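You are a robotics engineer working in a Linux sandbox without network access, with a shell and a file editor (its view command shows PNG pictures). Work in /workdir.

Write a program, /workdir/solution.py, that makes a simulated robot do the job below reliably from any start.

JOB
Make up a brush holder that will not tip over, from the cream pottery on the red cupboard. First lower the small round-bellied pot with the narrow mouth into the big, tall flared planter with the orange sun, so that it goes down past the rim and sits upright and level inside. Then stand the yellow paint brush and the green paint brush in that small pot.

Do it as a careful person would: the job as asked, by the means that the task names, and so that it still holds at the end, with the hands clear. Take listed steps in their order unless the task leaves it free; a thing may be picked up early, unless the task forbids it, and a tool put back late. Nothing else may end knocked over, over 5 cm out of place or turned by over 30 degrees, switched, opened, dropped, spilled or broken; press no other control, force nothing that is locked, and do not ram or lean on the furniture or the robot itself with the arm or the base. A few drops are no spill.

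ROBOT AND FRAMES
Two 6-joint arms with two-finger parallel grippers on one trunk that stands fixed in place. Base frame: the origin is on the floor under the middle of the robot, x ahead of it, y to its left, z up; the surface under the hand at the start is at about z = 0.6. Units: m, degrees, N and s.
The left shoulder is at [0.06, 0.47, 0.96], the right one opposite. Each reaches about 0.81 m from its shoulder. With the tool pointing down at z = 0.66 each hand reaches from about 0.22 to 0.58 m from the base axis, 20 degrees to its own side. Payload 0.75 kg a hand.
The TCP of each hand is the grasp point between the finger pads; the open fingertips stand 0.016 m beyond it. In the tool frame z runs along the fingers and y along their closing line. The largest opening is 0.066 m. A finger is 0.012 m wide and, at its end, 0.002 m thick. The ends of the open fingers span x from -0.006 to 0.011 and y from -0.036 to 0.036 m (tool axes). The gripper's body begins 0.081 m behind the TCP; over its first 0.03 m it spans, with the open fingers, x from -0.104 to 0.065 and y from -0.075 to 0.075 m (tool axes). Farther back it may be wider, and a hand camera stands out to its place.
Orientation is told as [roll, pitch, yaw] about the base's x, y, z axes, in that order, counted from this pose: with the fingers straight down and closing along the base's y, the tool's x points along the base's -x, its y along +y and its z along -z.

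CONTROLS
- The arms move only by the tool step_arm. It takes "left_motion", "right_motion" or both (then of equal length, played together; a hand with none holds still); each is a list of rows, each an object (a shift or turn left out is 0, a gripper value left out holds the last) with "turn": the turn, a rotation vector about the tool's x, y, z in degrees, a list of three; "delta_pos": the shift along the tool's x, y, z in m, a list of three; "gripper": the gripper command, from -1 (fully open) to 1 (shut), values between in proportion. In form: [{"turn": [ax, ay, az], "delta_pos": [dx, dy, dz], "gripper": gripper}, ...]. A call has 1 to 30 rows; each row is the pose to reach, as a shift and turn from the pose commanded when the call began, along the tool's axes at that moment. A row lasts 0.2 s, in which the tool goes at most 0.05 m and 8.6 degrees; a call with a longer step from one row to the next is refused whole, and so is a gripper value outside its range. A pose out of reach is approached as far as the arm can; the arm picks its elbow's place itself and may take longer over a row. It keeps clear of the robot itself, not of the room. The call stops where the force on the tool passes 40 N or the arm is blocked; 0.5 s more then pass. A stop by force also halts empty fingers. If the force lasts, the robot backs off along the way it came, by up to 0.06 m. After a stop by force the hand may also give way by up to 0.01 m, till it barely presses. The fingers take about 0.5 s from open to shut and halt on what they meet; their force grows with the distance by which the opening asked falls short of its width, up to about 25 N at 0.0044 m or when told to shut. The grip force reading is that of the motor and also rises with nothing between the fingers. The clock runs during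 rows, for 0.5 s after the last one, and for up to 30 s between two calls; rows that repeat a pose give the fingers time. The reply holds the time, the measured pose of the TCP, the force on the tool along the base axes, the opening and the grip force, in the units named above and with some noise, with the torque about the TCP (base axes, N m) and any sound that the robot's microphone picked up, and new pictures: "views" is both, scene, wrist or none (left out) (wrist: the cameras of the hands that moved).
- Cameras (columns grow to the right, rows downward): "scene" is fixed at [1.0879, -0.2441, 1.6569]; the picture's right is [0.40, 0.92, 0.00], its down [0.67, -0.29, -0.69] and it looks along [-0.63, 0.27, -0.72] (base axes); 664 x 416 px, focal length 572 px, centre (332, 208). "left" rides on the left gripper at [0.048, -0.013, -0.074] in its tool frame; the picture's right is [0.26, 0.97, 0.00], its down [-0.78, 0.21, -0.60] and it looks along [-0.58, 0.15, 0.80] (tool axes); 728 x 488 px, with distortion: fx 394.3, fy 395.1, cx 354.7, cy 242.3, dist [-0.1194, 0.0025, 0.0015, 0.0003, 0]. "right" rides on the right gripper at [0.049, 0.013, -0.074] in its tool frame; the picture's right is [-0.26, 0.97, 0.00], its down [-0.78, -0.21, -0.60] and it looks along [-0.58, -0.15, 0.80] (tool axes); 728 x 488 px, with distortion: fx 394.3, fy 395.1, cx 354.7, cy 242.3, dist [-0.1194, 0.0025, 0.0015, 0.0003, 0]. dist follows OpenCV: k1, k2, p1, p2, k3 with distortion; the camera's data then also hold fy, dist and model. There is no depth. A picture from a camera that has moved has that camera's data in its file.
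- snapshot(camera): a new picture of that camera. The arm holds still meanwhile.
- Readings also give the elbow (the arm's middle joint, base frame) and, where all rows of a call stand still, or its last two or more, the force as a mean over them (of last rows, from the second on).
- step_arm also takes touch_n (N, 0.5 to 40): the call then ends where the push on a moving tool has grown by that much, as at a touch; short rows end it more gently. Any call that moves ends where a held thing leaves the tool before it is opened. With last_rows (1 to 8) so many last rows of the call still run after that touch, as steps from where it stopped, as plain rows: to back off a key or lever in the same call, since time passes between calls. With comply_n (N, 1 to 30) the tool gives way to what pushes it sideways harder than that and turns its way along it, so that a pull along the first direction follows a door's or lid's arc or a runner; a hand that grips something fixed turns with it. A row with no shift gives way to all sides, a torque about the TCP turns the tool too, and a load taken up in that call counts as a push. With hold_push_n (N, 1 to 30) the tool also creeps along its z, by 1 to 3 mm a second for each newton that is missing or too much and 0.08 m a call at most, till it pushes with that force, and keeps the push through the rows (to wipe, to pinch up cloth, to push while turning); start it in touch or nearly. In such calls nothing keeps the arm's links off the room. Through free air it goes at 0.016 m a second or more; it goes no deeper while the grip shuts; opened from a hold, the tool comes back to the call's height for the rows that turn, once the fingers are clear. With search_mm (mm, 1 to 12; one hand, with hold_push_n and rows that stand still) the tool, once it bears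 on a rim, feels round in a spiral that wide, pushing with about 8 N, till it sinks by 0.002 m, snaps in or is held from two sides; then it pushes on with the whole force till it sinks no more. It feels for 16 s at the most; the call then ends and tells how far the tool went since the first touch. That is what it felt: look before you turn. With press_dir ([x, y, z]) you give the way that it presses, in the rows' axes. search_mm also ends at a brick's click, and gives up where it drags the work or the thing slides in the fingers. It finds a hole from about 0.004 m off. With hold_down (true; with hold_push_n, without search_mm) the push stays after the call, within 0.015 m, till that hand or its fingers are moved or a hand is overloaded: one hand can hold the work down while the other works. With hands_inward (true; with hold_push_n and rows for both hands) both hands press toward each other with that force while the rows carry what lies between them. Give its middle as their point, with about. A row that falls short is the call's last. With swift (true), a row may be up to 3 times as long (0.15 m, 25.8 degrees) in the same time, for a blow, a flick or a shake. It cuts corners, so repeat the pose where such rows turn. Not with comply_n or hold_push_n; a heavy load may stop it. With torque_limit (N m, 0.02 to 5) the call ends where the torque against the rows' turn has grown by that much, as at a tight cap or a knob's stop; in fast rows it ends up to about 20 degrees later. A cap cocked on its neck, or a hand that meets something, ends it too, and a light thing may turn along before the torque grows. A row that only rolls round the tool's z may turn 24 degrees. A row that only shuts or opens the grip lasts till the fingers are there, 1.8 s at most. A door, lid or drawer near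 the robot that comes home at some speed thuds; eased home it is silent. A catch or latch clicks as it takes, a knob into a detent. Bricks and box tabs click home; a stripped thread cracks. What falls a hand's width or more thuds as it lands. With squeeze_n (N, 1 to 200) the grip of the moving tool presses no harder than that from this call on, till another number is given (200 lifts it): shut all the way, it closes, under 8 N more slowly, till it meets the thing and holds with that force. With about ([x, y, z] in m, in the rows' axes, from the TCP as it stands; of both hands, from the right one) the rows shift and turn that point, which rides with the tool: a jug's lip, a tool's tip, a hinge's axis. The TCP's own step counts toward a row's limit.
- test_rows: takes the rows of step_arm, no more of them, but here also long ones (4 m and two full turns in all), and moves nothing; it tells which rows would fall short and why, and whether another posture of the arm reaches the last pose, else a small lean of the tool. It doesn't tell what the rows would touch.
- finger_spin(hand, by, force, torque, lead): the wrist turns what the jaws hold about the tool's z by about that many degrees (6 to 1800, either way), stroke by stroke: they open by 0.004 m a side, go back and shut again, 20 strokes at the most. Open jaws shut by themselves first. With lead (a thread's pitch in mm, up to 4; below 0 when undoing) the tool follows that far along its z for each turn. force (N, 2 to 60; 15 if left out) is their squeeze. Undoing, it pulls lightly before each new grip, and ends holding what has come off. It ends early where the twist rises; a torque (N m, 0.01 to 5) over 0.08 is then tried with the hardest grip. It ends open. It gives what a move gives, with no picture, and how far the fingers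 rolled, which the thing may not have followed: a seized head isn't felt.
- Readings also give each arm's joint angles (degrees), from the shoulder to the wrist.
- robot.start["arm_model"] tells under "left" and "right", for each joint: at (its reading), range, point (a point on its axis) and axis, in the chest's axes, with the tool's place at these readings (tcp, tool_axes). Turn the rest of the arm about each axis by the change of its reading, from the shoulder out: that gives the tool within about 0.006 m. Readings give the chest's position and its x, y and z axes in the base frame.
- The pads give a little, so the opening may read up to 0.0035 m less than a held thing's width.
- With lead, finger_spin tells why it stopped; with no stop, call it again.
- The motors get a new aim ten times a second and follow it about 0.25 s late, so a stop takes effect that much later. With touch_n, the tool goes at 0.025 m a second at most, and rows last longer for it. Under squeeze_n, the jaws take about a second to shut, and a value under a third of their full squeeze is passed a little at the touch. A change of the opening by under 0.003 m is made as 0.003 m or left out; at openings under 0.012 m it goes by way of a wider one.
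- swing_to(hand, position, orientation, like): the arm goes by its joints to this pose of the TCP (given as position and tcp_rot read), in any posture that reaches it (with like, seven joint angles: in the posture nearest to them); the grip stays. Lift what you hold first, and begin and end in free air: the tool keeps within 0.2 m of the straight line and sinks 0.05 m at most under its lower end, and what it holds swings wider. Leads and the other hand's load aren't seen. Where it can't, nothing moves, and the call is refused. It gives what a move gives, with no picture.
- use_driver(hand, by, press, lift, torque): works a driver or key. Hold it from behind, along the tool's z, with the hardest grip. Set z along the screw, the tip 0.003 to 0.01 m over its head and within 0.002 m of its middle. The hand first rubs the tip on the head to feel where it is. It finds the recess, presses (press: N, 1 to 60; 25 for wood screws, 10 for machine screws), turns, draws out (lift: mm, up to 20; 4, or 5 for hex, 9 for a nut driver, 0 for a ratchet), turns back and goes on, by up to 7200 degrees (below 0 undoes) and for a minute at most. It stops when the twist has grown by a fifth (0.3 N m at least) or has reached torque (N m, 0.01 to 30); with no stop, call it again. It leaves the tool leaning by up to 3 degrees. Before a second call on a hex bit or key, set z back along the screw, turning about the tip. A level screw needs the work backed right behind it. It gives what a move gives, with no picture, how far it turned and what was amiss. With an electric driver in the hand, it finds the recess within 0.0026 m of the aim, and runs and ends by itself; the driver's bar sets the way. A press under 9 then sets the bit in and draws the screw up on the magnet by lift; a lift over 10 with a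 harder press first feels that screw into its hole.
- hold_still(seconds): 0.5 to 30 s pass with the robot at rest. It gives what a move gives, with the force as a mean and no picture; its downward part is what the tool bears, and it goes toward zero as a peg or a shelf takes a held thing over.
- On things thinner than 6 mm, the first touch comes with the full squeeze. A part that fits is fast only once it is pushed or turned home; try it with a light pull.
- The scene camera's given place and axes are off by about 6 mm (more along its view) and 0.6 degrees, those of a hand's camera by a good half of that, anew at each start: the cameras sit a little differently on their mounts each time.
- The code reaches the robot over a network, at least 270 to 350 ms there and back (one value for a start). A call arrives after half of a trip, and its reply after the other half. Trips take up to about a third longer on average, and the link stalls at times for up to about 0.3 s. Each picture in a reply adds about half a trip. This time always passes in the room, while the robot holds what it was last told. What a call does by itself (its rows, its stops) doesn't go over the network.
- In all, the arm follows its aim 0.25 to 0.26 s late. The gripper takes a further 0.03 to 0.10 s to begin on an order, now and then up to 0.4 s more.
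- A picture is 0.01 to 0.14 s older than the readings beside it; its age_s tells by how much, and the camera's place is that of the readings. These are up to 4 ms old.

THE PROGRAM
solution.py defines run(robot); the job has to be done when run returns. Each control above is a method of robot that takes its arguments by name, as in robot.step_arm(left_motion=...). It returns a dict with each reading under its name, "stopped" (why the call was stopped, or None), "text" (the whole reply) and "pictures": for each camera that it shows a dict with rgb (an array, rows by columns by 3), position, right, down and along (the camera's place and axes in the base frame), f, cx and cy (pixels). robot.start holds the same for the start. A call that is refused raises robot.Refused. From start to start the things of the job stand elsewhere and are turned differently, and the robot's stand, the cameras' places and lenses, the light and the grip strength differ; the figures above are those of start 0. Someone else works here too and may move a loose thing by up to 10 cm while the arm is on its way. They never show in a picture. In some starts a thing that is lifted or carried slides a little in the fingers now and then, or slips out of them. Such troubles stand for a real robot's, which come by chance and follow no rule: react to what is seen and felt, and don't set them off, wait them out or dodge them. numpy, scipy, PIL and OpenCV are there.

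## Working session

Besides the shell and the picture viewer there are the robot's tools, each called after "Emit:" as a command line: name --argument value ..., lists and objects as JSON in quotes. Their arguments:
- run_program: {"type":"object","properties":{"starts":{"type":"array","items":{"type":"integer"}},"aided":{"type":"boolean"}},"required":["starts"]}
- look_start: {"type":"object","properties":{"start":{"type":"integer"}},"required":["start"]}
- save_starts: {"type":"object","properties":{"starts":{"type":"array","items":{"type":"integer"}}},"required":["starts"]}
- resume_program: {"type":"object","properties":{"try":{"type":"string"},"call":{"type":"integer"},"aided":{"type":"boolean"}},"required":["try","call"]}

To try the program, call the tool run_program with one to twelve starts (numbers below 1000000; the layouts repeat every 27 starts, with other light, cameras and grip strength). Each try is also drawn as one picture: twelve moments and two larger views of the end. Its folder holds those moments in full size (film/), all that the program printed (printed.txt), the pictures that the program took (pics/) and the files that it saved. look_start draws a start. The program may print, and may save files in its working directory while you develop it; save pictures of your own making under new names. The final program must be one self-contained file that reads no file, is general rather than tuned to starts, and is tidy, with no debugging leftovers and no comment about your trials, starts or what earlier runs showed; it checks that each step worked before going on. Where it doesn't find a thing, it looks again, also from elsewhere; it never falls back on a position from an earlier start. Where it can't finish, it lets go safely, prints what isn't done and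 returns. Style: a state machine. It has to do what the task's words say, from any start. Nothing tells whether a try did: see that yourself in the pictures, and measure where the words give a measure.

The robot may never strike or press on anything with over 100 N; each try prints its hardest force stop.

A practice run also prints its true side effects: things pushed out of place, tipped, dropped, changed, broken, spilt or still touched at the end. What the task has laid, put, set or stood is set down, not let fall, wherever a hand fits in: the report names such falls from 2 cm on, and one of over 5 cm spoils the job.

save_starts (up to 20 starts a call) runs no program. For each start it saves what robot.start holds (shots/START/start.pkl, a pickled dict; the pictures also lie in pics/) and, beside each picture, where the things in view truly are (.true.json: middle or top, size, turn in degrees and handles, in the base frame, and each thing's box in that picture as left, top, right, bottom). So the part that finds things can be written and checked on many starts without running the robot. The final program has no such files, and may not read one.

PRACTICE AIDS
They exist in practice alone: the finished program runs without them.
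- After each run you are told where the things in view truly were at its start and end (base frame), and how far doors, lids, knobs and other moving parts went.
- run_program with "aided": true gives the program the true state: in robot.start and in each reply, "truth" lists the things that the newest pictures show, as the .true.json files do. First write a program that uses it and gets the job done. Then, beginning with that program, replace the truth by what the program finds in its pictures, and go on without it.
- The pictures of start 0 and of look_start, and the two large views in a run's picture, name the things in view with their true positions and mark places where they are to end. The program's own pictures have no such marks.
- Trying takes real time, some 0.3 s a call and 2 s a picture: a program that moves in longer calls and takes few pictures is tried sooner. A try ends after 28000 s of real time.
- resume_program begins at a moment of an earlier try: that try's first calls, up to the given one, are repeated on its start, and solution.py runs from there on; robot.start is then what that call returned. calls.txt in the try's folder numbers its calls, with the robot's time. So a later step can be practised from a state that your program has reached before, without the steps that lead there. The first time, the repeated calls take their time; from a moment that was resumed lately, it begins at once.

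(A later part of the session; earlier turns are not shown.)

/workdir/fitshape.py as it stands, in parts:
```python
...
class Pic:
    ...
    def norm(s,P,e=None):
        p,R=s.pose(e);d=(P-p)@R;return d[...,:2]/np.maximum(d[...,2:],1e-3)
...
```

```bash
cd /workdir; cat src/a_kin.py src/z_dev.py; cat tr.sh t_far.py lib.py
```

```text
"""Builds a brush holder: the small pot goes into the planter, then both brushes into the pot.

The cameras are tied to the arms by a Kalman filter that matches outlines of the known shapes.
A sampling planner picks hand, grip and path, and a state machine runs the job.
"""
from collections import namedtuple
from contextlib import suppress

import cv2
import numpy as np
from scipy.sparse.csgraph import dijkstra
from scipy.spatial.transform import Rotation

# ---------------------------------------------------------------- geometry and kinematics

HANDS = ("left", "right")
UP = np.array([0.0, 0.0, 1.0])
DOWN_POSE = np.diag([-1.0, 1.0, -1.0])
DEG = np.pi / 180

SHOULDER = {"left": np.array([0.06, 0.47, 0.96]), "right": np.array([0.06, -0.47, 0.96])}
UPPER, UPPER_BEND, FORE, HAND = 0.30585, 11.227 * DEG, 0.30, 0.1998
FLANGE = np.array([[0.0, 0, 1], [0, 1, 0], [-1, 0, 0]])
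FULL_OPEN = 0.066


def other_hand(hand):
    return HANDS[hand == "left"]


def nearest_hands(point):
    return sorted(HANDS, key=lambda hand: length(SHOULDER[hand] - point))


def unit(v):
    v = np.asarray(v, float)
    return v / (length(v)[..., None] + 1e-12)


def length(v):
    return np.sqrt(np.sum(np.square(v), -1))


def rot(vec):
    vec = np.asarray(vec, float)
    return Rotation.from_rotvec(vec.reshape(-1, 3)).as_matrix().reshape(vec.shape + (3,))


def rotvec(R):
    return Rotation.from_matrix(R.reshape(-1, 3, 3)).as_rotvec().reshape(R.shape[:-1])


def axis_rot(axis, angle):
    """Rotation matrices about a coordinate axis for an array of angles."""
    angle = np.asarray(angle, float)
    c, s = np.cos(angle), np.sin(angle)
    i, j = (axis + 1) % 3, (axis + 2) % 3
    R = np.zeros(angle.shape + (3, 3))
    R[..., axis, axis] = 1
    R[..., i, i], R[..., j, j], R[..., i, j], R[..., j, i] = c, c, -s, s
    return R


def heading(angle):
    angle = np.asarray(angle, float)
    return np.stack([np.cos(angle), np.sin(angle), np.zeros_like(angle)], -1)


def bearing(v):
    return np.arctan2(v[..., 1], v[..., 0])


def tilt(pose):
    return np.arccos(np.clip(pose.axis[..., 2], -1, 1))


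def grid(*axes):
    """All combinations of the given values, one flat array for each axis."""
    return [a.ravel() for a in np.meshgrid(*axes, indexing="ij")]


class Pose:
    """A rigid pose, or an array of them that broadcasts like any numpy array."""

    def __init__(self, p, R):
        p, R = np.asarray(p, float), np.asarray(R, float)
        self.shape = np.broadcast_shapes(p.shape[:-1], R.shape[:-2])
        self.p, self.R = np.broadcast_to(p, self.shape + (3,)), np.broadcast_to(R, self.shape + (3, 3))

    def __getitem__(self, index):
        return Pose(self.p[index], self.R[index])

    def __matmul__(self, other):
        return Pose(self.p + (self.R @ other.p[..., None])[..., 0], self.R @ other.R)

    def inv(self):
        Rt = np.swapaxes(self.R, -1, -2)
        return Pose(-(Rt @ self.p[..., None])[..., 0], Rt)

    def apply(self, points):
        return self.p[..., None, :] + points @ np.swapaxes(self.R, -1, -2)

    def shifted(self, offset):
        return Pose(self.p + offset, self.R)

    def toward(self, other, share):
        share = np.asarray(share, float)[..., None]
        return Pose(self.p + share * (other.p - self.p), rot(share * rotvec(other.R @ self.inv().R)) @ self.R)

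    @property
    def axis(self):
        return self.R[..., 2]


def forward(hand, q):
    """Elbow, wrist and tool pose for joint vectors of any leading shape."""
    q = np.asarray(q, float)
    Rz = axis_rot(2, q[..., 0])
    elbow = SHOULDER[hand] + UPPER * (Rz @ axis_rot(1, q[..., 1] + UPPER_BEND))[..., 2]
    Rf = Rz @ axis_rot(1, q[..., 1] + q[..., 2])
    wrist = elbow + FORE * Rf[..., 0]
    R = Rf @ axis_rot(0, q[..., 3]) @ axis_rot(1, q[..., 4]) @ axis_rot(0, q[..., 5]) @ FLANGE
    return elbow, wrist, Pose(wrist + HAND * R[..., 2], R)


def tool_at(hand, q):
    return forward(hand, q)[2]


def inverse(hand, pose):
    """Elbow-up, wrist-down joint vectors for tool poses; NaN where a pose is out of reach."""
    w = pose.p - HAND * pose.axis - SHOULDER[hand]
    q0 = bearing(w)
    r = np.hypot(w[..., 0], w[..., 1])
    d = np.hypot(r, w[..., 2])
    with np.errstate(invalid="ignore"):
        a = np.arccos((UPPER ** 2 + d ** 2 - FORE ** 2) / (2 * UPPER * d))
        b = np.arccos((FORE ** 2 + d ** 2 - UPPER ** 2) / (2 * FORE * d))
    rise = np.arctan2(w[..., 2], r)
    q1 = np.pi / 2 - rise - a - UPPER_BEND
    q2 = b - rise - q1
    M = np.swapaxes(axis_rot(2, q0) @ axis_rot(1, q1 + q2), -1, -2) @ pose.R @ FLANGE.T
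    q4 = np.arccos(np.clip(M[..., 0, 0], -1, 1))
    q3 = np.arctan2(M[..., 1, 0], -M[..., 2, 0])
    q5 = np.arctan2(M[..., 0, 1], M[..., 0, 2])
    return np.stack([q0, q1, q2, q3, q4, q5], -1)


Reading = namedtuple("Reading", "q pose width angles")


def read_arm(hand, reply):
    R = Rotation.from_euler("xyz", reply[hand + "_tcp_rot"], degrees=True).as_matrix() @ DOWN_POSE
    a, s = reply[hand + "_joint angles"], -1 if hand == "left" else 1
    q = np.radians([s * a[0], a[1], a[3] - 90, s * a[4], a[5], s * a[6]])
    return Reading(q, Pose(reply[hand + "_position"], R), reply[hand + "_grip_width"], a)


# ================= dev only
import pickle as _pk, time as _tm, traceback as _tb
np.set_printoptions(suppress=True, linewidth=200, precision=1)
_LOG, _N, _STATES = [], [0], []
_TR = open("trace.txt", "w")
def _t(*a):
    print(*a, file=_TR, flush=True)
class _Rec:
    def __init__(s, r): s.r = r; s.Refused = r.Refused; s.start = r.start; _LOG.append(("start", {}, r.start))
    def __getattr__(s, n):
        def f(**k):
            o = getattr(s.r, n)(**k); _LOG.append((n, k, o)); return o
        return f
def _overlay(world, view, rgb):
    im = (255 * (rgb[:, :, ::-1] / 255.) ** .75).astype('u1').copy()
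    things = [t for t in world.things.values() if t.known]
    if view.camera != 'scene': things.append(world.fingers[view.camera])
    for thing, f, u, ok, scale, J in world.gather(view, things, world.x):
        for p, o in zip(u, ok):
            if o: cv2.circle(im, (int(round(p[0] * 8)), int(round(p[1] * 8))), 8 if len(u) > 2 else 20, (255, 255, 0) if thing.name in ('pot', 'yellow') else (255, 0, 255) if thing.name == 'green' else (0, 255, 0), -1 if len(u) > 2 else 1, cv2.LINE_AA, 3)
    return im
def _pose(w, t):
    if not t.known: return t.name[:3] + "?"
    P = w.where(t); c = P.p if is_pottery(t) else P.p + .09 * P.axis
    s = t.name[:3] + ("*" if t.hand else "@" if t.inside else "") + str(np.round(1e3 * c).astype(int).tolist()).replace(" ", "")
    tilt = np.degrees(np.arccos(np.clip(P.axis[2], -1, 1)))
    return s + ("t%.0f" % tilt if is_pottery(t) and 30 > tilt > .5 else "t%.0fy%.0f" % (tilt, np.degrees(bearing(P.axis))) if tilt >= 30 else "" if is_pottery(t) else "t%.0fy%.0f" % (tilt, np.degrees(np.arctan2(P.axis[1], P.axis[0]))))
_vi = View.__init__
def _vinit(s, camera, picture, readings): _vi(s, camera, picture, readings); s.rgb = picture["rgb"]
View.__init__ = _vinit
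_ob = observe
def observe(world, view, *a, **k):
    _STATES.append(dict(call=len(_LOG) - 1, camera=view.camera, x=world.x.copy(), P=world.P.astype("f8"), readings={h: (r.q, r.pose.p, r.pose.R, r.width, r.angles) for h, r in world.readings.items()}, mounts={h: (m.p, m.R) for h, m in world.mounts.items()}, back=world.back, bare=world.bare.copy(),
        things={n: (t.pose.p, t.pose.R, t.hand, t.inside and t.inside.name) for n, t in world.things.items() if t.known}))
    _ob(world, view, *a, **k); m = view.matched; n = _N[0]; _N[0] += 1
    im = _overlay(world, view, view.rgb); cv2.putText(im, f"{n} c{len(_LOG) - 1}", (5, 25), 0, .7, (0, 255, 255), 2)
    cv2.imwrite(f"v{n:03d}.jpg", im)
    _t(f"  v{n} {view.camera[0]}", *[_pose(world, t) for t in world.things.values() if t.name not in ("bowl", "cup")], *[f"{k[:3]}{a}/{b}" for k, (a, b) in m.items() if k not in ("bowl", "cup")])
    return m
_lb = locate_brush
def locate_brush(world, views, brush, vessel):
    r = _lb(world, views, brush, vessel)
    _t("   locate", _pose(world, brush), brush.inside and brush.inside.name, r, np.array([100 * brush_scores(world, v, brush, world.where(brush)[None])[0] for v in views]).astype(int) if brush.known else "")
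    return r
def _truth():
    o = next((o for _, _, o in _LOG[::-1] if o.get("pictures")), {})
    tr = o.get("truth") or []
    tr = tr.get("things", []) if isinstance(tr, dict) else tr
    out = []
    for t in tr:
        n = {"sun pinch pot": "pot", "sun planter": "pla", "paint brush": "br"}.get(t.get("name"))
        if n and "centre" in t: out.append(n + str(np.round(1e3 * np.array(t["centre"])).astype(int).tolist()).replace(" ", "") + "t%.0fy%.0f" % (t.get("tilt", 0), t.get("yaw", 0)))
    if out: _t("     TRUE", *sorted(set(out)))
_ti = Job.take_in
def _take_in(s, pictures):
    r = _ti(s, pictures); _truth(); return r
Job.take_in = _take_in
INJECT = {}   #INJ
_RNG = []
_se = Arm.send
def _send(s, commands, width=None, **o):
    th = next((t for t in s.world.things.values() if t.hand == s.hand), None)
    if not _RNG: _RNG.append(np.random.default_rng(int(abs(s.world.readings["left"].q.sum()) * 1e6)))
    if th is None or _STATE[0] != "carry" or len(commands) < 9 or INJECT.get(th.name, 0) <= 0: return _se(s, commands, width, **o)
    INJECT[th.name] -= 1
    k = int(len(commands) * _RNG[0].uniform(*INJECT.get("range", (.1, .95))))
    if "z" in INJECT:
        z = (tool_at(s.hand, np.array(commands)) @ s.world.local(th)).p[:, 2]
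        if z.max() < INJECT["z"]: INJECT[th.name] += 1; return _se(s, commands, width, **o)
        k = min(int(np.argmax(z > INJECT["z"])) + int(_RNG[0].integers(0, INJECT.get("late", 3))), len(commands) - 2)
    a = max(k - 24, 0)
    if a: _se(s, commands[:a], width, **o)
    batch = np.array(commands[a:k + 4])
    steps = tool_at(s.hand, s.command).inv() @ tool_at(s.hand, batch)
    rows = [{"delta_pos": p.tolist(), "turn": turn.tolist()} for p, turn in zip(steps.p, rotvec(steps.R) / DEG)]
    rows[k - a]["gripper"] = 0.5
    r = s.robot.step_arm(**{s.hand + "_motion": rows}); s.note(r); s.command = batch[-1]
    if r["stopped"]: s.resync()
    P = s.world.where(th); _t("  INJECTED", th.name, k, "of", len(commands), 1e3 * (P.p + P.axis * th.height / 2), "t%.0f" % np.degrees(tilt(P)))
    _se(s, [s.command] * 2, 0)
    raise Setback("injected drop of " + th.name)
Arm.send = _send
_STATE = [None]
_fo = Arm.follow
def _follow(s, legs, *a, **k):
    try: _fo(s, legs, *a, **k)
    finally:
        g = tool_at(s.hand, np.array(legs[-1][-1])); o = _LOG[-1][2]
        _t(f"    c{len(_LOG) - 1} {s.hand[0]} legs{len(legs)} err", 1e3 * (s.tool.p - g.p), "%.1fdeg" % np.degrees(length(rotvec(s.tool.R @ g.R.T))), "q", np.round(np.degrees(s.world.readings[s.hand].q)).astype(int), "F", np.array(o.get(s.hand + "_contact_force", 0)), "w%.1f" % (1e3 * s.width), o.get("stopped") or "")
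Arm.follow = _follow
def _wrap(name):
    f = getattr(Job, name)
    def g(s, *a, **k):
        _STATE[0] = name
        _t(name, "" if s.wanted is None else s.wanted.name, "t=%.0f" % next((o["clock"] for _, _, o in _LOG[::-1] if "clock" in o), 0), "w", *["%.1f" % (1e3 * x.width) for x in s.arms.values()])
        try: r = f(s, *a, **k)
        except Setback as e: _t("SETBACK", e); raise
        except Exception: _t("CRASH", _tb.format_exc()); print("CRASH", _tb.format_exc()[-400:]); raise
        if name == "lift" and INJECT.get("move", 0) > 0 and s.plan.relay is None:
            INJECT["move"] -= 1; d = np.random.default_rng(len(_LOG)).uniform(.03, .09) * heading(len(_LOG) * 2.3); _t("  INJECTED move", 1e3 * d)
            for t in [s.planter] + s.world.contents(s.planter): t.pose = t.pose.shifted(d)
        if name == "inspect" and INJECT.get("stop") and s.is_done(s.pot): return s.report
        if name == "decide" and r == s.approach and s.plan.push: _t("  plan", s.plan.hand, "pot push lean%.0f" % np.degrees(np.arcsin(-s.grip_pose().axis @ heading(bearing(s.world.where(s.pot).axis)))), "cost%.1f" % s.plan.cost)
        elif name == "decide" and r == s.approach:
            p = s.plan; g = p.grip
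            _t("  plan", p.hand, p.thing.name, "g%.0f" % np.degrees(np.arcsin(g.R[1, 2])) if is_pottery(p.thing) else "s%.0f p%.0f%s" % (1e3 * g.apply(np.array([[.003, 0, .013]]))[0, 2], np.degrees(np.arcsin(-g.R[2, 2])), "f" if g.R[2, 0] < 0 else ""), "spin%.0f" % np.degrees(p.spin), "cost%.1f" % p.cost, None if p.relay is None else 1e3 * p.relay.p)
        return r
    setattr(Job, name, g)
for _n in ("survey decide look_again search examine push approach grasp slide lift carry lower release inspect recover finish give_up").split():
    if hasattr(Job, _n): _wrap(_n)
_run = run
def run(robot):
    try: _run(_Rec(robot))
    except Exception:
        _t(_tb.format_exc()); print(_tb.format_exc()[-600:])
    finally:
        for _, _, o in _LOG:
            for p in o.get("pictures", {}).values():
                p["rgb"] = cv2.imencode(".png", p["rgb"])[1] if p["rgb"].ndim == 3 else p["rgb"]
        _pk.dump(_LOG, open("log.pkl", "wb")); _pk.dump(_STATES, open("states.pkl", "wb"))
#!/bin/sh
# tr.sh RUN  -> compact state list ; tr.sh RUN from to -> lines
f=$(ls -d /workdir/runs/$1)/trace.txt
if [ -z "$2" ]; then grep -n -E '^[a-zA-Z]|^  plan' $f | sed -E 's/^([0-9]+):([a-z_]{3})[a-z_]* +[a-z]* t=.*/\1\2/; s/^[0-9]+:  plan (.)[a-z]* (...)[a-z]*/[\1 \2/; s/ None$/]/; s/cost/c/; s/spin/r/' | tr '\n' ' '; echo; else sed -n "$2,$3p" $f | sed -E 's/ +/ /g; s/\[ /[/g; s/legs1 //' | cut -c1-${4:-170}; fi
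from lib import *
r,n=sys.argv[1],int(sys.argv[2]);hand=sys.argv[3] if len(sys.argv)>3 else 'right'
w,v,_=state(r,n);observe(w,v);t=w.things['green'];print(r,show(w,t),show(w,w.things['bowl']),'offs',np.degrees(w.x[w.at[hand,'joints']]).round(1),'back',w.back)
sp=Space(w,hand,other_arm=False);G,gc,_=grips(t);here=resting(t,w.where(t))
st,pi,fl=grid([0.03, 0.055, 0.08, 0.105, 0.122, 0.14], np.arange(-35, 36, 10), [0, 1])
for spin in (19,27):
    tools=here@spun(spin*DEG)@G
    S=top_stages(t,tools)
    q=np.array([inverse(hand,s[0]) for s in S])
    for i in range(len(st)):
        if abs(pi[i])<16 and fl[i]==1 and np.isfinite(q[0,i]).all() and (sp.slack(q[0,i])[1]>-1.5*DEG):
            print(spin,st[i],pi[i],fl[i],'motor',np.degrees(q[0,i]-sp.offsets).round(1),'clear',[round(1e3*float(sp.clearance(q[k,i],*S[k][1:])),1) for k in range(3)])
"""dev helpers: load the sources as one module, truth, overlays"""
import glob,pickle,json,sys,time
import numpy as np,cv2
np.set_printoptions(suppress=True,linewidth=200,precision=3)
exec(compile(''.join(open(f).read() for f in sorted(glob.glob('/workdir/src/[a-y]_*.py'))),'/workdir/all.py','exec'))
open('/workdir/all.py','w').write(''.join(open(f).read() for f in sorted(glob.glob('/workdir/src/[a-y]_*.py'))))
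from logm import grid as montage
NAMES={'pot':'sun pinch pot','planter':'sun planter','bowl':'sun bowl','cup':'doodled cup'}
def truth(s):
    out={};br=[]
    for s2 in [s]+list(range(s%27,208,27)):
      for c in('scene','left','right'):
        try: th=json.load(open(f'/workdir/shots/{s2}/pics/000_{c}.true.json'))['things']
        except FileNotFoundError: continue
        for t in th:
            for n,k in NAMES.items():
                if t['name']==k and n not in out: out[n]=np.array(t.get('centre',t.get('top')))
            if t['name']=='paint brush' and not any(length(np.array(t['centre'])-b[0])<.01 for b in br): br.append((np.array(t['centre']),np.radians(t['yaw'])))
            if t['name']=='key bunch':
                n=heading(np.radians(t['yaw']+70));out['back']=(n,n@np.array(t['centre'])+.283);out['keys']=np.array(t['centre'])
    br.sort(key=lambda b:b[0]@out['back'][0] if 'back' in out else b[0][0]+b[0][1])
    for n,b in zip(('yellow','green'),br): out[n]=b
    return out
def overlay(world,view,rgb):
    im=(255*(rgb[:,:,::-1]/255.)**.75).astype('u1').copy()
    things=[t for t in world.things.values() if t.known]
    if view.camera!='scene': things.append(world.fingers[view.camera])
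    for thing,f,u,ok,scale,J in world.gather(view,things,world.x):
        for p,o in zip(u,ok):
            if o: cv2.circle(im,(int(round(p[0]*8)),int(round(p[1]*8))),8 if len(u)>2 else 20,(255,255,0) if thing.name in('pot','yellow') else (255,0,255) if thing.name=='green' else (0,255,0),-1 if len(u)>2 else 1,cv2.LINE_AA,3)
    return im
def errors(world,T):
    o={}
    for n,t in world.things.items():
        if n not in T: continue
        if not t.known: o[n]=None;continue
        P=world.where(t)
        if isinstance(t,Vessel): o[n]=np.round(1e3*(P.p-T[n])[:2]).astype(int).tolist()
        else: o[n]=np.round(np.r_[1e3*(P.p+.09*P.axis-T[n][0])[:2],(np.degrees(np.arctan2(P.axis[1],P.axis[0])-T[n][1])+180)%360-180]).astype(int).tolist()
    return o
_RUNS={}
def load_run(r):
    if r not in _RUNS:
        d=glob.glob(f'/workdir/runs/{r}')[0];_RUNS.clear();_RUNS[r]=(pickle.load(open(d+'/log.pkl','rb')),pickle.load(open(d+'/states.pkl','rb')))
    return _RUNS[r]
def state(r,n):
    """world before observe n, its view, rgb"""
    L,S=load_run(r);s=S[n];w=World();w.x,w.P,w.back,w.bare=s['x'].copy(),s['P'].copy(),s['back'],s['bare'].copy()
    w.readings={h:Reading(q,Pose(p,R),wd,a) for h,(q,p,R,wd,a) in s['readings'].items()};w.mounts={h:Pose(*m) for h,m in s['mounts'].items()}
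    for k,(p,R,h,i) in s['things'].items():t=w.things[k];t.pose,t.hand,t.inside=Pose(p,R),h,i and w.things[i]
    w.back_seen=()
    return (w,)+view_of(r,n,w)
def view_of(r,n,w):
    L,S=load_run(r);s=S[n];p=dict(L[s['call']][2]['pictures'][s['camera']]);p['rgb']=cv2.imdecode(p['rgb'],1)
    return View(s['camera'],p,{h:Reading(q,Pose(pp,R),wd,a) for h,(q,pp,R,wd,a) in s['readings'].items()}),p['rgb']
def show(w,t):
    if not t.known:return t.name[:3]+'?'
    P=w.where(t);c=P.p if is_pottery(t) else P.p+.09*P.axis
    return t.name[:3]+('*' if t.hand else '@' if t.inside else '')+str(np.round(1e3*c).astype(int).tolist()).replace(' ','')+'t%.0f'%np.degrees(tilt(P))+('' if is_pottery(t) else 'y%.0f'%np.degrees(np.arctan2(P.axis[1],P.axis[0])))
def crop(w,v,im,thing,size=.11,px=300):
    c=w.camera(v).inv().apply(w.where(thing,v).p[None]+.09*UP);u=v.pixels(c)[0];k=px/(2*size*v.f[0]/c[0,2])
    return cv2.warpAffine(im,np.array([[k,0,px/2-k*u[0]],[0,k,px/2-k*u[1]]]),(px,px),flags=cv2.INTER_CUBIC)
```

```bash
cd /workdir; ./tr.sh 033_start386; ./tr.sh 033_start440; n=$(grep -n "c108 " runs/033_start386/trace.txt | head -1 | cut -d: -f1); ./tr.sh 033_start386 $((n-16)) $((n+14)) 200; sed -n 104,114p runs/033_start386/calls.txt | cut -c1-300
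```

```text
1sur 8dec 9loo 14dec [l pla g0 r150 c11.5 [543.8  87.9 600. ] 16app 22gra 25sli 29ins 40dec [r pot g0 r0 c6.1 [325. -25. 600.] 42app 46gra 50lif 54car 59low 63rel 67dec [l pot g21 r170 c3.6] 69app 76gra 79lif 83car 88low 98rel 101ins 108dec [r yel s141 p25 r10 c1.3] 110app 116gra 121lif 125car 130low 138rel 140ins 149dec [r gre s140 p-5f r27 c9.8 [ 300. -165.  604.] 151app 155dec [r gre s140 p5 r34 c19.1 [ 370.  -152.9  604. ] 157app 161gra 167lif 169:SETBACK the right arm stopped in row 1 (right hand): the held thing left the tool; the commanded pose is now the measured one 170rec 174dec 175ins 184dec 185loo 191dec 192dec 193loo 199dec 200dec 201loo 207dec 208dec 209loo 215dec 216dec 217fin 
1sur 8dec 9loo 13dec [r pot g0 r0 c6.7 [325.   0. 600.] 15app 20gra 23lif 27car 32low 36rel 40dec 41loo 46dec [l pot g21 r150 c4.3] 48app 52gra 56lif 60car 65low 72rel 75ins 82dec [r yel s141 p25 r10 c1.5] 84app 90gra 95lif 99car 104low 111rel 113ins 122dec [r gre s140 p5 r34 c20.2 [ 370.  -152.9  604. ] 124app 128gra 135lif 137:SETBACK the right arm stopped in row 1 (right hand): the held thing left the tool; the commanded pose is now the measured one 138rec 142dec 143ins 152dec 153loo 159dec 160dec 161loo 167dec 168dec 169loo 175dec 176dec 177loo 183dec 184dec 185fin 
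 plan right green s140 p-5f spin27 cost9.8 [300. -165. 604.]
approach green t=233 w 66.0 65.8
 c100 r err [-0.6 2.7 2.5] 0.0deg q [21 59 -15 -3 22 87] F [0.3 -0.2 4.8] w31.7 
 v55 s pot@[536,81,607]t3 pla[537,84,600] yel@[540,53,691]t33y-94 gre[595,-196,603]t90y-60 pot21/40 pla24/39 yel0/7 gre12/18
 v56 r pot@[536,81,607]t3 pla[537,84,600] yel@[540,53,691]t33y-94 gre[596,-195,603]t90y-60 gre4/5
decide green t=249 w 66.0 31.7
 plan right green s140 p5 spin34 cost19.1 [370. -152.9 604. ]
approach green t=249 w 66.0 31.7
 c102 r err [1.1 0.1 -1.6] 0.5deg q [17 60 -12 50 17 -149] F [0.2 1.2 4.2] w31.7 
 v57 s pot@[537,81,607]t3 pla[537,84,600] yel@[540,53,691]t34y-93 gre[595,-196,603]t90y-60 pot25/40 pla21/39 yel5/6 gre12/18
 v58 r pot@[537,81,607]t3 pla[538,84,600] yel@[540,54,691]t34y-93 gre[596,-196,603]t90y-60 pla22/70 gre8/18
grasp green t=260 w 66.0 31.7
 c104 r err [4.3 0.7 3.8] 0.5deg q [17 65 -16 59 16 -157] F [-11.1 -2.4 11. ] w31.7 
 c105 r err [0.3 -0.6 0.3] 0.1deg q [17 66 -15 60 16 -158] F [4.7 -0.5 2.1] w31.7 
 c106 r err [1.7 0.8 4. ] 0.5deg q [17 67 -17 62 16 -160] F [-14.6 -5.9 18.7] w32.0 
 v59 r pot@[537,81,607]t3 pla[538,84,600] yel@[541,54,691]t34y-93 gre[596,-196,603]t90y-60 pla7/49 gre18/18
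 c108 r err [1.9 2.8 4.9] 0.6deg q [17 68 -18 63 16 -161] F [-11.2 -3.5 15.7] w12.2 
lift green t=271 w 66.0 8.1
 c111 r err [-1.5 -0.9 -43.8] 0.6deg q [17 68 -18 62 16 -160] F [3.7 0.2 3.5] w0.0 
SETBACK the right arm stopped in row 1 (right hand): the held thing left the tool; the commanded pose is now the measured one
recover green t=274 w 66.0 0.0
 c113 r err [-3.3 -0.3 -4.8] 0.6deg q [17 59 -12 54 18 -152] F [13.5 3.7 -13.5] w34.1 
 v60 s pot@[537,81,607]t3 pla[538,84,600] yel@[541,54,690]t34y-92 gre? pot24/40 pla23/39 yel6/6
 v61 r pot@[537,81,607]t3 pla[538,84,600] yel@[541,54,690]t34y-92 gre? pla28/78
decide green t=279 w 66.0 34.1
inspect green t=279 w 66.0 34.1
 c115 r err [-0.3 -0.8 -0.1] 0.8deg q [47 52 -37 -3 40 -161] F [-3.5 -2.5 -8.1] w66.0 
 v62 s pot@[537,81,607]t3 pla[538,84,600] yel@[541,54,690]t35y-92 gre[607,-189,604]t90y-55 pot36/40 pla32/39 yel5/6 gre18/18
 v63 r pot@[537,81,607]t3 pla[538,84,600] yel@[541,54,690]t35y-91 gre[607,-189,604]t90y-55 pot47/48 pla95/140 yel15/18 gre0/11
 locate yel@[541,57,687]t37y-90 pot 2 [42 108]
 c117 r err [0.7 -0.5 0.9] 1.1deg q [57 48 -43 -26 56 -153] F [-1.5 -2.5 -6.1] w66.0 
104 262.9 s step_arm
105 264.1 s step_arm
106 265.9 s step_arm
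107 267.0 s step_arm
108 269.9 s step_arm
109 271.4 s step_arm
110 272.8 s step_arm
111 273.8 s swing_to
112 275.2 s step_arm
113 277.7 s step_arm
114 278.7 s step_arm
```

```bash
cd /workdir; cat src/c_things.py | sed -n 1,175p
```

```text
# ---------------------------------------------------------------- the things and how they look

TOP = 0.6                          # height of the cupboard's top
TOP_DEPTH = 0.40
SHELF_Z = (0.995, 1.021)           # the shelf begins above the top's back edge
WALL_GAP = 0.145                   # from the back edge to the wall
BEAM_FRONT, BEAM_Z, BEAM_SIDE = 0.183, (0.775, 0.833), 0.595
WALL, FLOOR = 0.005, 0.007         # thickness of the pottery
POT_MIDDLE = 0.041                 # height of the pot's middle, however it lies
REST_TILTS = (0, 70 * DEG, 100 * DEG)

# A feature is a set of points on a thing, each with the direction in which the picture is searched.
# `bend` tells how they move with the thing's shape terms. `respond` scores positions shifted by so
# many pixels, and `rough` does the same in a blurred picture, in units of the blur.
Feature = namedtuple("Feature", "points bend normal respond rough")


class Thing:
    """Something with a pose in the base frame or, while it is held, in a hand's frame."""

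    def __init__(self, name):
        self.name = name
        self.pose = None
        self.hand = None               # the hand that holds it
        self.inside = None             # the vessel that it stands in or leans on

    def __str__(self):
        return f"the {self.name}"

    @property
    def known(self):
        return self.pose is not None

    @property
    def on_top(self):
        return self.hand is None and self.inside is None


class Vessel(Thing):
    """Hand-made pottery: a body of revolution with a few harmonics of unknown phase on it."""

    LEVELS = np.array([0, .05, .12, .22, .35, .5, .65, .8, .92, .98, 1])
    AROUND = np.arange(48) * 2 * np.pi / 48

    def __init__(self, name, height, radii, foot_waves, lip_waves, rim_waves):
        super().__init__(name)
        self.height, self.radii = height / 1000, np.array(radii) / 1000
        self.zs, self.radius, self.mouth = self.LEVELS * self.height, self.radii.max(), self.radii[-1] - WALL
        t = np.r_[self.LEVELS, 1][:, None, None]
        radii, out = np.r_[self.radii, self.mouth][:, None, None], heading(self.AROUND)
        self.rings = radii * out + t * self.height * UP
        swell = ((1 - t) * self.harmonics(foot_waves) + t * self.harmonics(lip_waves)) / 100
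        self.bends = (radii * out)[..., None] * swell[:, :, None] \
            + UP[:, None] * (t * t * self.harmonics(rim_waves) / 1000)[:, :, None]
        self.gaps = self.gap_table()

    def harmonics(self, waves):
        columns = []
        for k, (a, b) in enumerate(np.reshape(waves, (4, 2)), 1):
            c, s = np.cos(k * self.AROUND), np.sin(k * self.AROUND)
            columns += [a * c + b * s, a * s - b * c]
        return np.stack(columns, -1)

    def gap_table(self):
        """Distance to the wall by radius (columns) and height (rows), in millimetre steps."""
        z = np.arange(0.002, self.height - 0.001, 0.001)
        wall = np.c_[np.interp(z, self.zs, self.radii) - WALL / 2, z]
        floor = [(r, FLOOR / 2) for r in np.arange(0, self.radii[0], 0.001)]
        free = np.ones((300, 200), "u1")
        for r, h in np.vstack([wall, floor]):
            free[int(round(1000 * h)) + 80, int(round(1000 * r))] = 0
        return cv2.distanceTransform(free, cv2.DIST_L2, cv2.DIST_MASK_PRECISE) / 1000 - 0.0035

    def gap(self, local):
        """Distance of points in the vessel's frame from its wall."""
        r, z = 1000 * np.hypot(local[..., 0], local[..., 1]), 1000 * local[..., 2] + 80
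        return self.gaps[np.clip(z + 0.5, 0, 299).astype(int), np.minimum(r + 0.5, 199).astype(int)]

    def spheres(self):
        ring = heading(np.arange(12) * np.pi / 6)
        levels = np.arange(0.012, self.height, 0.02)
        centres = [(np.interp(z, self.zs, self.radii) - 0.011) * ring + z * UP for z in levels]
        return np.vstack(centres), np.full(12 * len(levels), 0.012)

    def hides(self, local, eye, margin):
        """Whether the wall lies between the eye and points, all in the vessel's frame."""
        rise = eye[2] - local[:, 2:]
        t = (self.zs - local[:, 2:]) / np.where(np.abs(rise) < 1e-6, 1e-6, rise)
        r = length(local[:, None, :2] + t[..., None] * (eye[:2] - local[:, None, :2]))
        inside = (local[:, 2] < self.height) & (length(local[:, :2]) < np.interp(local[:, 2], self.zs, self.radii))
        crosses = (t > 0) & (t < 1) & (r < self.radii + margin)
        through_mouth = crosses[:, -1] & (r[:, -1] < self.mouth - margin) & (local[:, 2] > 0)
        return np.where(inside, ~through_mouth, crosses.any(1))

    def facing(self, seen):
        """The cosine of the angle at which a camera looks into the mouth, given poses in its frame."""
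        return -(unit(seen.p + self.height * seen.axis) * seen.axis).sum(-1)

    def outline(self, view, seen, waves, spacing=5):
        """Points along the silhouette, their shape terms and outward directions in the picture."""
        mesh, bends = self.rings[:-1].reshape(-1, 3), self.bends[:-1].reshape(-1, 3, 8)
        points = seen.apply(mesh + bends @ waves)
        flat = points[:, :2] / np.maximum(points[:, 2:], 0.01)
        a = cv2.convexHull(flat.astype("f4"), returnPoints=False)[:, 0]
        b = np.roll(a, -1)
        sides = length(flat[b] - flat[a]) * view.f[0]
        run = np.r_[0, np.cumsum(sides)]
        count = int(np.clip(run[-1] / spacing, 24, 140))
        t = (np.arange(count) + 0.5) / count * run[-1]
        i = np.searchsorted(run, t) - 1
        f = ((t - run[i]) / sides[i])[:, None]
        local = mesh[a[i]] * (1 - f) + mesh[b[i]] * f
        bend = bends[a[i]] * (1 - f[..., None]) + bends[b[i]] * f[..., None]
        return local, bend, ring_normals(view.pixels(seen.apply(local + bend @ waves)))

    def features(self, view, seen, waves):
        def silhouette(at, _):
            behind = at("red", 3.5) * at("red", 5) if self.hand is None else 1 - at("dark", 3.5)
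            return (at("light", -1) - at("light", 1)) * at("cream", -2.5) * behind / 40

        def lip(at, _):
            bright, dim = at("light", 1.2), at("light", -1.2)
            return 5 * (bright - dim) / (bright + 10) * (1 - at("dark", -3)) * (1 - at("red", -3)) * (1 - at("red", 2))

        def rough_silhouette(at, _):
            return at("cream", -1.5) * at("red", 1.5)

        found = [] if self.inside else [Feature(*self.outline(view, seen, waves), silhouette, rough_silhouette)]
        if self.name == "pot" and self.facing(seen) > 0.2:
            ring, bend = self.rings[-1], self.bends[-1]
            normals = ring_normals(view.pixels(seen.apply(ring + bend @ waves)))
            found.append(Feature(ring, bend, normals, lip, rough_lip))
        return found

    def probes(self, view, seen, waves):
        """Points that must show the vessel's colour, a little inside its silhouette."""
        local, bend, _ = self.outline(view, seen, waves, spacing=12)
        inset = 0.003 + 2 * seen.p[2] / view.f[0]
        local = local + bend @ waves
        return local + inset * unit(UP * self.height / 2 - local)

    def colour(self, view, u):
        return np.maximum(view.at("cream", u), view.at("blue", u) if self.name == "cup" else 0)


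def rough_lip(at, _):
    """The mouth is darker and warmer in colour than the rim around it."""
    bright, dim = at("light", 1.2), at("light", -1.2)
    contrast = 2 * (bright - dim) / (bright + 10) + 4 * (at("paint", -1.2) - at("paint", 1.2))
    return np.clip(contrast, -1, 1.5) * at("cream", -1.5)


def ring_normals(u):
    """Outward directions along closed curves in the picture."""
    normal = unit(np.roll(u, -1, -2) - np.roll(u, 1, -2))[..., ::-1] * [1, -1]
    return normal * np.sign(((u - u.mean(-2, keepdims=True)) * normal).sum((-2, -1), keepdims=True))


class Brush(Thing):
    """A paint brush; its z axis runs from the handle's end to the bristles."""

    LENGTH, HANDLE, FERRULE, RADIUS = 0.18, 0.129, 0.155, 0.004
    STATIONS = np.linspace(0.008, 0.122, 16)
    height = LENGTH

    def __str__(self):
        return f"the {self.name} brush"

    def thickness(self, s):
        return np.interp(s, [0, 0.10, self.HANDLE], [0.0023, 0.0042, 0.0038])

    def spheres(self):
        return np.linspace(0.003, self.LENGTH - 0.003, 16)[:, None] * UP, np.full(16, self.RADIUS)
```

```bash
cd /workdir; cp solution.py old/dev_033.py; cat > x_grip.py <<'EOF'
import numpy as np
from scipy.spatial.transform import Rotation
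MODE = "A"
def run(robot):
    s = robot.start
    R = Rotation.from_euler("xyz", s["right_tcp_rot"], degrees=True).as_matrix() @ np.diag([-1., 1, -1])
    base = np.zeros(3)
    out = np.array(s["right_position"]) - [0.06, -0.47, 0]; out[2] = 0; out /= np.linalg.norm(out)
    up = np.array([0, 0, 1.])
    def go(shifts, grips=None, **o):
        rows = [{"delta_pos": (R.T @ np.array(d, float)).tolist()} for d in shifts]
        for r, g in zip(rows, grips or []): r["gripper"] = g
        r = robot.step_arm(right_motion=rows, **o)
        print(np.round(1e3 * np.array(r["right_position"]), 1), "w", r["right_grip_width"], "gf", r["right_grip_force"], "F", r["right_contact_force"], "q", r["right_joint angles"][1], r["stopped"])
        return r
    go([0 * up], views="wrist")
    if MODE == "A":
        go([-0.0005 * k * up for k in range(1, 7)], [1] * 6, squeeze_n=3, views="wrist")
        go([0.003 * k * up for k in range(1, 6)], views="wrist")
        go([0.008 * k * up for k in range(1, 6)], views="wrist")
        go([0 * up] * 4, [1] * 4, squeeze_n=200, views="both")
    if MODE == "B":
        go([-0.0005 * k * up for k in range(1, 7)], [1] * 6, squeeze_n=3, views="wrist")
        go([0.003 * up - 0.003 * k * out for k in range(1, 13)], views="wrist")
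        go([0.003 * k * up for k in range(1, 6)], views="wrist")
        go([0.008 * k * up for k in range(1, 6)], views="both")
EOF
cp x_grip.py solution.py; cat src/d_world.py | sed -n 1,140p
```

```text
# ---------------------------------------------------------------- the estimate of the world

def top_points(step, z=TOP):
    """A grid over all of the level that the top can take up, as rows by columns by 3."""
    x, y = np.meshgrid(np.arange(0.05, 0.85, step), np.arange(-0.8, 0.8, step), indexing="ij")
    return np.stack([x, y, np.full_like(x, z)], -1)


CELLS = top_points(0.01)
DRIFT = np.r_[[0.0013] * 3, [0.3 * DEG] * 3]   # part of a tool's error that changes with the posture


class World:
    """Kalman filter over the errors of the cameras and arms and over the poses of the things."""

    def __init__(self):
        self.things = make_things()
        self.fingers = {hand: Fingers(hand) for hand in HANDS}
        self.readings, self.mounts = {}, {}
        self.back = None               # the top's back edge: its normal and its distance
        self.back_seen = None          # how well a picture showed it, that picture, and two sight lines to it
        self.upset = False             # whether something may have fallen since it was last looked at
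        self.lost_at = None            # where the planter stood when it was last lost from sight
        self.bare = np.zeros(CELLS.shape[:2], bool)
        self.random = np.random.default_rng(0)
        spreads = {"scene": np.r_[0.003, 0.003, 0.010, [0.4 * DEG] * 3]}
        for hand in HANDS:
            spreads[hand, "joints"] = np.array([1, 0.7, 1, 1.5, 2.5, 4]) * DEG
            spreads[hand, "mount"] = np.r_[0.0025, 0.0025, 0.005, [0.3 * DEG] * 3]
            spreads[hand, "offset"] = np.full(3, 0.002)
            spreads[hand, "drift"] = DRIFT
        for name in self.things:
            spreads[name] = np.zeros(6)
            spreads[name, "waves"] = np.full(8 if isinstance(self.things[name], Vessel) else 0, 0.7)
        ends = np.cumsum([len(s) for s in spreads.values()])
        self.at = {key: slice(end - len(s), end) for (key, s), end in zip(spreads.items(), ends)}
        self.P = np.diag(np.concatenate(list(spreads.values())) ** 2)
        self.x = np.zeros(len(self.P))
        self.x[self.at["scene"]][2] = 0.006

    # poses for the estimate, or for a batch of states X

    def error(self, key, X=None):
        e = (self.x if X is None else X)[..., self.at[key]]
        return Pose(e[..., :3], rot(e[..., 3:]))

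    def tool(self, hand, reading=None, X=None):
        """Where the tool truly is when the motors give this reading."""
        X, reading = self.x if X is None else X, reading or self.readings[hand]
        bent = tool_at(hand, reading.q + X[..., self.at[hand, "joints"]])
        pose = bent @ tool_at(hand, reading.q).inv() @ reading.pose
        drift = self.error((hand, "drift"), X)
        return Pose(pose.p + drift.p, drift.R @ pose.R) @ Pose(X[..., self.at[hand, "offset"]], np.eye(3))

    def joints(self, hand):
        return inverse(hand, self.tool(hand))

    def motor_joints(self, hand, q):
        """What the motors have to read for the arm to stand at the true joint vectors q."""
        pose = tool_at(hand, q) @ Pose(-self.x[self.at[hand, "offset"]], np.eye(3))
        drift = self.error((hand, "drift"))
        exact = inverse(hand, Pose(pose.p - drift.p, drift.R.T @ pose.R))
        return np.where(np.abs(exact - q).max(-1, keepdims=True) < 0.3, exact, q) - self.x[self.at[hand, "joints"]]

    def camera(self, view, X=None):
        if view.camera == "scene":
            return view.given @ self.error("scene", X)
        reading = view.readings[view.camera]
        mount = self.mounts.setdefault(view.camera, reading.pose.inv() @ view.given)
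        return self.tool(view.camera, reading, X) @ mount @ self.error((view.camera, "mount"), X)

    def local(self, thing, X=None):
        """A thing's pose in the frame of what carries it."""
        if thing.name not in self.at:
            return thing.pose
        e = self.error(thing.name, X)
        return Pose(thing.pose.p + e.p, e.R @ thing.pose.R)

    def where(self, thing, view=None, X=None):
        if thing.hand is None:
            return self.local(thing, X)
        return self.tool(thing.hand, view and view.readings[thing.hand], X) @ self.local(thing, X)

    def middle(self, thing):
        pose = self.where(thing)
        return pose.p + pose.axis * thing.height / 2

    def waves(self, thing, X=None):
        return (self.x if X is None else X)[..., self.at.get((thing.name, "waves"), slice(0))]

    def is_bare(self, points):
        """Whether some picture has shown the bare top under these points."""
        i, j = (np.round((points[..., k] - CELLS[0, 0, k]) / 0.01).astype(int) for k in (0, 1))
        return self.bare[np.clip(i, 0, len(self.bare) - 1), np.clip(j, 0, self.bare.shape[1] - 1)]

    def inset(self, points):
        """How far points are inside the top's front and back edges."""
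        depth = self.back[1] - points @ self.back[0]
        return np.minimum(depth, TOP_DEPTH - depth)

    def beyond_lost(self, points):
        """How far points are from all that the planter and its contents may take up while it is lost."""
        planter = self.things["planter"]
        if planter.known or self.lost_at is None:
            return 1
        offset = points - self.lost_at
        return corner_gap(length(offset[..., :2]) - planter.radius - 0.08, offset[..., 2] - Brush.LENGTH)

    def vessels(self):
        return [t for t in self.things.values() if t.known and isinstance(t, Vessel)]

    def contents(self, vessel):
        return [t for t in self.things.values() if t.inside and vessel in (t.inside, t.inside.inside)]

    # changes of the world

    def reset(self, key, covariance):
        block = self.at[key]
        self.x[block], self.P[block], self.P[:, block] = 0, 0, 0
        self.P[block, block] = covariance

    def put(self, thing, pose, shift, turn, hand=None, inside=None, pivot=None):
        """Sets a thing's pose with fresh spreads of position and of rotation about a pivot."""
        thing.pose, thing.hand, thing.inside = pose, hand, inside
        self.reset(thing.name, 0)
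        self.loosen(thing, shift, turn, pivot)

    def loosen(self, thing, shift, turn=(0, 0, 0), pivot=None):
        """Widens the spread of a pose; `shift` and `turn` are spreads by axis or rows of directions."""
        shift, turn = (np.diag(a) if np.ndim(a) == 1 else np.array(a) for a in (shift, turn))
        arm = np.zeros(3) if pivot is None else self.local(thing).p - pivot
        modes = np.block([[shift, 0 * shift], [np.cross(turn, arm), turn]])
        self.P[self.at[thing.name], self.at[thing.name]] += modes.T @ modes

    def put_on_top(self, thing, pose, spread):
        self.forget(thing)
        middle = pose.p + pose.axis * thing.height / 2
        if isinstance(thing, Brush):
```

Emit:
resume_program --try "033_start386" --call 108

```text
start 386: the program ran to its end; ended at 279 s after 5 calls; force stops 0; side effects: class brush is still touched; picture: runs/034_start386/film.png
truly, at the start (base frame, m): sun pinch pot middle [0.473, -0.11, 0.641], turned -175.0 degrees; sun planter top [0.556, 0.073, 0.607], turned 175.0 degrees; paint brush middle [0.259, -0.198, 0.604], turned 93.0 degrees; sun cup top [0.473, -0.11, 0.607], turned -175.0 degrees; paint brush middle [0.59, -0.205, 0.604], turned -60.0 degrees; envelope pack middle [0.678, 0.072, 1.024], turned -90.0 degrees; candle holder middle [0.715, -0.225, 1.039], turned -90.0 degrees; sun bowl middle [0.429, -0.256, 0.636], turned -110.0 degrees; saucer middle [0.715, -0.11, 1.03], turned -98.0 degrees; cream bud vase middle [0.715, -0.11, 1.078], turned -98.0 degrees; candle middle [0.715, -0.225, 1.135], turned -90.0 degrees; card pack middle [0.712, -0.344, 1.059], turned -90.0 degrees; card holder middle [0.711, -0.344, 1.072], turned -90.0 degrees; striped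 mug middle [0.71, 0.24, 1.051], turned -90.0 degrees; terracotta cup middle [0.675, -0.458, 1.054], turned -98.0 degrees; voucher stand middle [0.761, 0.077, 1.105], turned -90.0 degrees
truly, at the end (base frame, m): sun pinch pot middle [0.535, 0.079, 0.648], turned -74.0 degrees; sun planter top [0.533, 0.079, 0.607], turned 168.0 degrees; paint brush middle [0.537, 0.05, 0.689], turned -90.0 degrees; sun cup top [0.535, 0.079, 0.614], turned -74.0 degrees; paint brush middle [0.585, -0.204, 0.631], turned -60.0 degrees; sun bowl middle [0.429, -0.256, 0.636], turned -110.0 degrees; doodled cup middle [0.37, -0.41, 0.635], turned -98.0 degrees; sun planter middle [0.533, 0.079, 0.656], turned 168.0 degrees; candle holder middle [0.715, -0.225, 1.039], turned -90.0 degrees; saucer middle [0.715, -0.11, 1.03], turned -98.0 degrees; card holder middle [0.711, -0.344, 1.072], turned -90.0 degrees; card pack middle [0.712, -0.344, 1.059], turned -90.0 degrees
truly, parts that move: red cupboard right door turns from 0 (shut) to 110 (open) degrees: 0 at the start, 0 to 0 on the way, 0 at the end
[ 614.5 -250.6  620.1] w 0.0122 gf 0.5 F [-10.8, -3.3, 15.5] q 68.2 None
[ 617.2 -249.3  620.1] w 0.0096 gf 4.4 F [-11.7, -3.0, 15.6] q 68.6 None
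[ 612.8 -251.1  620.1] w 0.0096 gf 4.2 F [11.7, 2.8, -9.4] q 68.1 None
[ 604.9 -251.7  647.5] w 0.007 gf 19.4 F [12.3, 4.2, -14.4] q 62.9 None
[ 604.6 -251.9  647.7] w 0.007 gf 19.3 F [11.2, 3.6, -13.6] q 62.8 None
```

```bash
cd /workdir; ls runs/034_start386/pics | tail -12; cat runs/034_start386/printed.txt | head; cat > xm.py <<'EOF'
import sys,glob,cv2,numpy as np
ims=[]
for r in sys.argv[1:]:
    fs=sorted(glob.glob(f'runs/{r}/pics/*right.png'))[-5:]
    row=[cv2.resize(cv2.imread(f)[150:400,200:520],None,fx=1.2,fy=1.2,interpolation=cv2.INTER_CUBIC) for f in fs]
    row+=[0*row[0]]*(5-len(row));ims.append(np.hstack(row))
cv2.imwrite('t.png',(255*(np.vstack(ims)/255)**.7).astype('u1'))
EOF
python3 xm.py 034_start386
```

```text
140_right.json
140_right.png
141_right.json
141_right.png
143_right.json
143_right.png
144_right.json
144_right.png
145_right.json
145_right.png
145_scene.json
145_scene.png
[ 614.5 -250.6  620.1] w 0.0122 gf 0.5 F [-10.8, -3.3, 15.5] q 68.2 None
[ 617.2 -249.3  620.1] w 0.0096 gf 4.4 F [-11.7, -3.0, 15.6] q 68.6 None
[ 612.8 -251.1  620.1] w 0.0096 gf 4.2 F [11.7, 2.8, -9.4] q 68.1 None
[ 604.9 -251.7  647.5] w 0.007 gf 19.4 F [12.3, 4.2, -14.4] q 62.9 None
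[ 604.6 -251.9  647.7] w 0.007 gf 19.3 F [11.2, 3.6, -13.6] q 62.8 None
```

View /workdir/t.png

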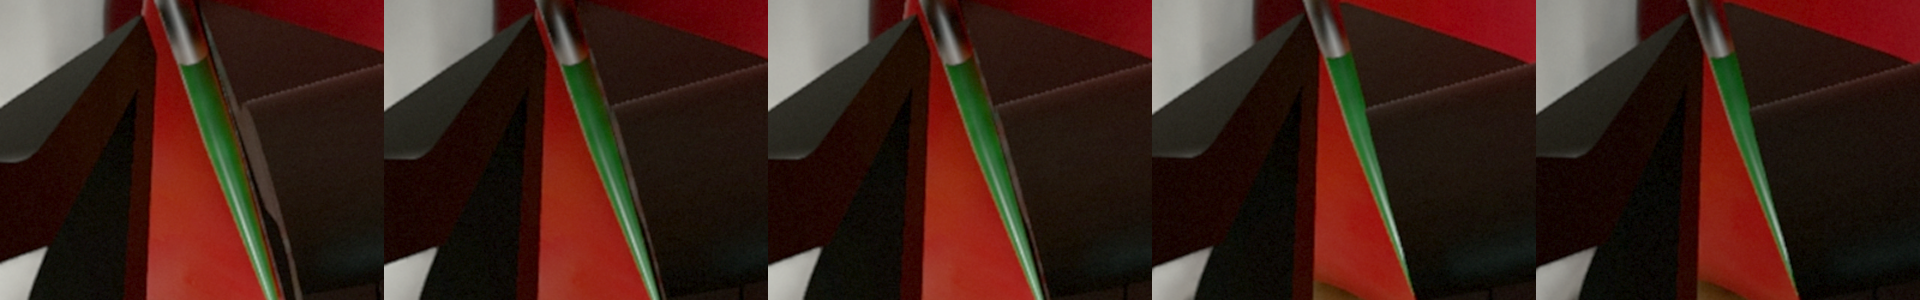

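```bash
cd /workdir; cat >> x_grip.py <<'EOF'
    if MODE == "C":
        go([0 * up] * 6, [1] * 6, squeeze_n=7, views="wrist")
        go([0 * up] * 4, [1] * 4, squeeze_n=200, views="wrist")
        go([0.008 * k * up for k in range(1, 8)], views="wrist")
EOF
sed -i 's/^MODE = .*/MODE = "C"/' x_grip.py; cp x_grip.py solution.py
```

```text
(no output)
```

Emit:
resume_program --try "033_start386" --call 108

```text
start 386: the program ran to its end; ended at 278 s after 4 calls; force stops 0; side effects: class brush is still touched; picture: runs/035_start386/film.png
truly, at the start (base frame, m): sun pinch pot middle [0.473, -0.11, 0.641], turned -175.0 degrees; sun planter top [0.556, 0.073, 0.607], turned 175.0 degrees; paint brush middle [0.259, -0.198, 0.604], turned 93.0 degrees; sun cup top [0.473, -0.11, 0.607], turned -175.0 degrees; paint brush middle [0.59, -0.205, 0.604], turned -60.0 degrees; envelope pack middle [0.678, 0.072, 1.024], turned -90.0 degrees; candle holder middle [0.715, -0.225, 1.039], turned -90.0 degrees; sun bowl middle [0.429, -0.256, 0.636], turned -110.0 degrees; saucer middle [0.715, -0.11, 1.03], turned -98.0 degrees; cream bud vase middle [0.715, -0.11, 1.078], turned -98.0 degrees; candle middle [0.715, -0.225, 1.135], turned -90.0 degrees; card pack middle [0.712, -0.344, 1.059], turned -90.0 degrees; card holder middle [0.711, -0.344, 1.072], turned -90.0 degrees; striped mug middle [0.71, 0.24, 1.051], turned -90.0 degrees; terracotta cup middle [0.675, -0.458, 1.054], turned -98.0 degrees; voucher stand middle [0.761, 0.077, 1.105], turned -90.0 degrees
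truly, at the end (base frame, m): sun pinch pot middle [0.535, 0.079, 0.648], turned -74.0 degrees; paint brush middle [0.537, 0.05, 0.689], turned -90.0 degrees; sun cup top [0.535, 0.079, 0.614], turned -74.0 degrees; paint brush middle [0.585, -0.205, 0.636], turned -60.0 degrees; sun bowl middle [0.429, -0.256, 0.636], turned -110.0 degrees; doodled cup middle [0.37, -0.41, 0.635], turned -98.0 degrees; sun planter middle [0.533, 0.079, 0.656], turned 168.0 degrees; candle holder middle [0.715, -0.225, 1.039], turned -90.0 degrees; saucer middle [0.715, -0.11, 1.03], turned -98.0 degrees; card holder middle [0.711, -0.344, 1.072], turned -90.0 degrees; card pack middle [0.712, -0.344, 1.059], turned -90.0 degrees
[ 614.5 -250.6  620.1] w 0.0122 gf 0.5 F [-10.8, -3.3, 15.5] q 68.2 None
[ 614.8 -249.9  620.2] w 0.0096 gf 4.6 F [-7.5, -2.6, 12.0] q 68.3 None
[ 617.2 -249.4  622.2] w 0.007 gf 26.3 F [-6.9, -3.1, 12.8] q 68.4 None
[ 605.2 -252.8  651. ] w 0.007 gf 26.0 F [11.1, 3.7, -14.5] q 62.3 None
```

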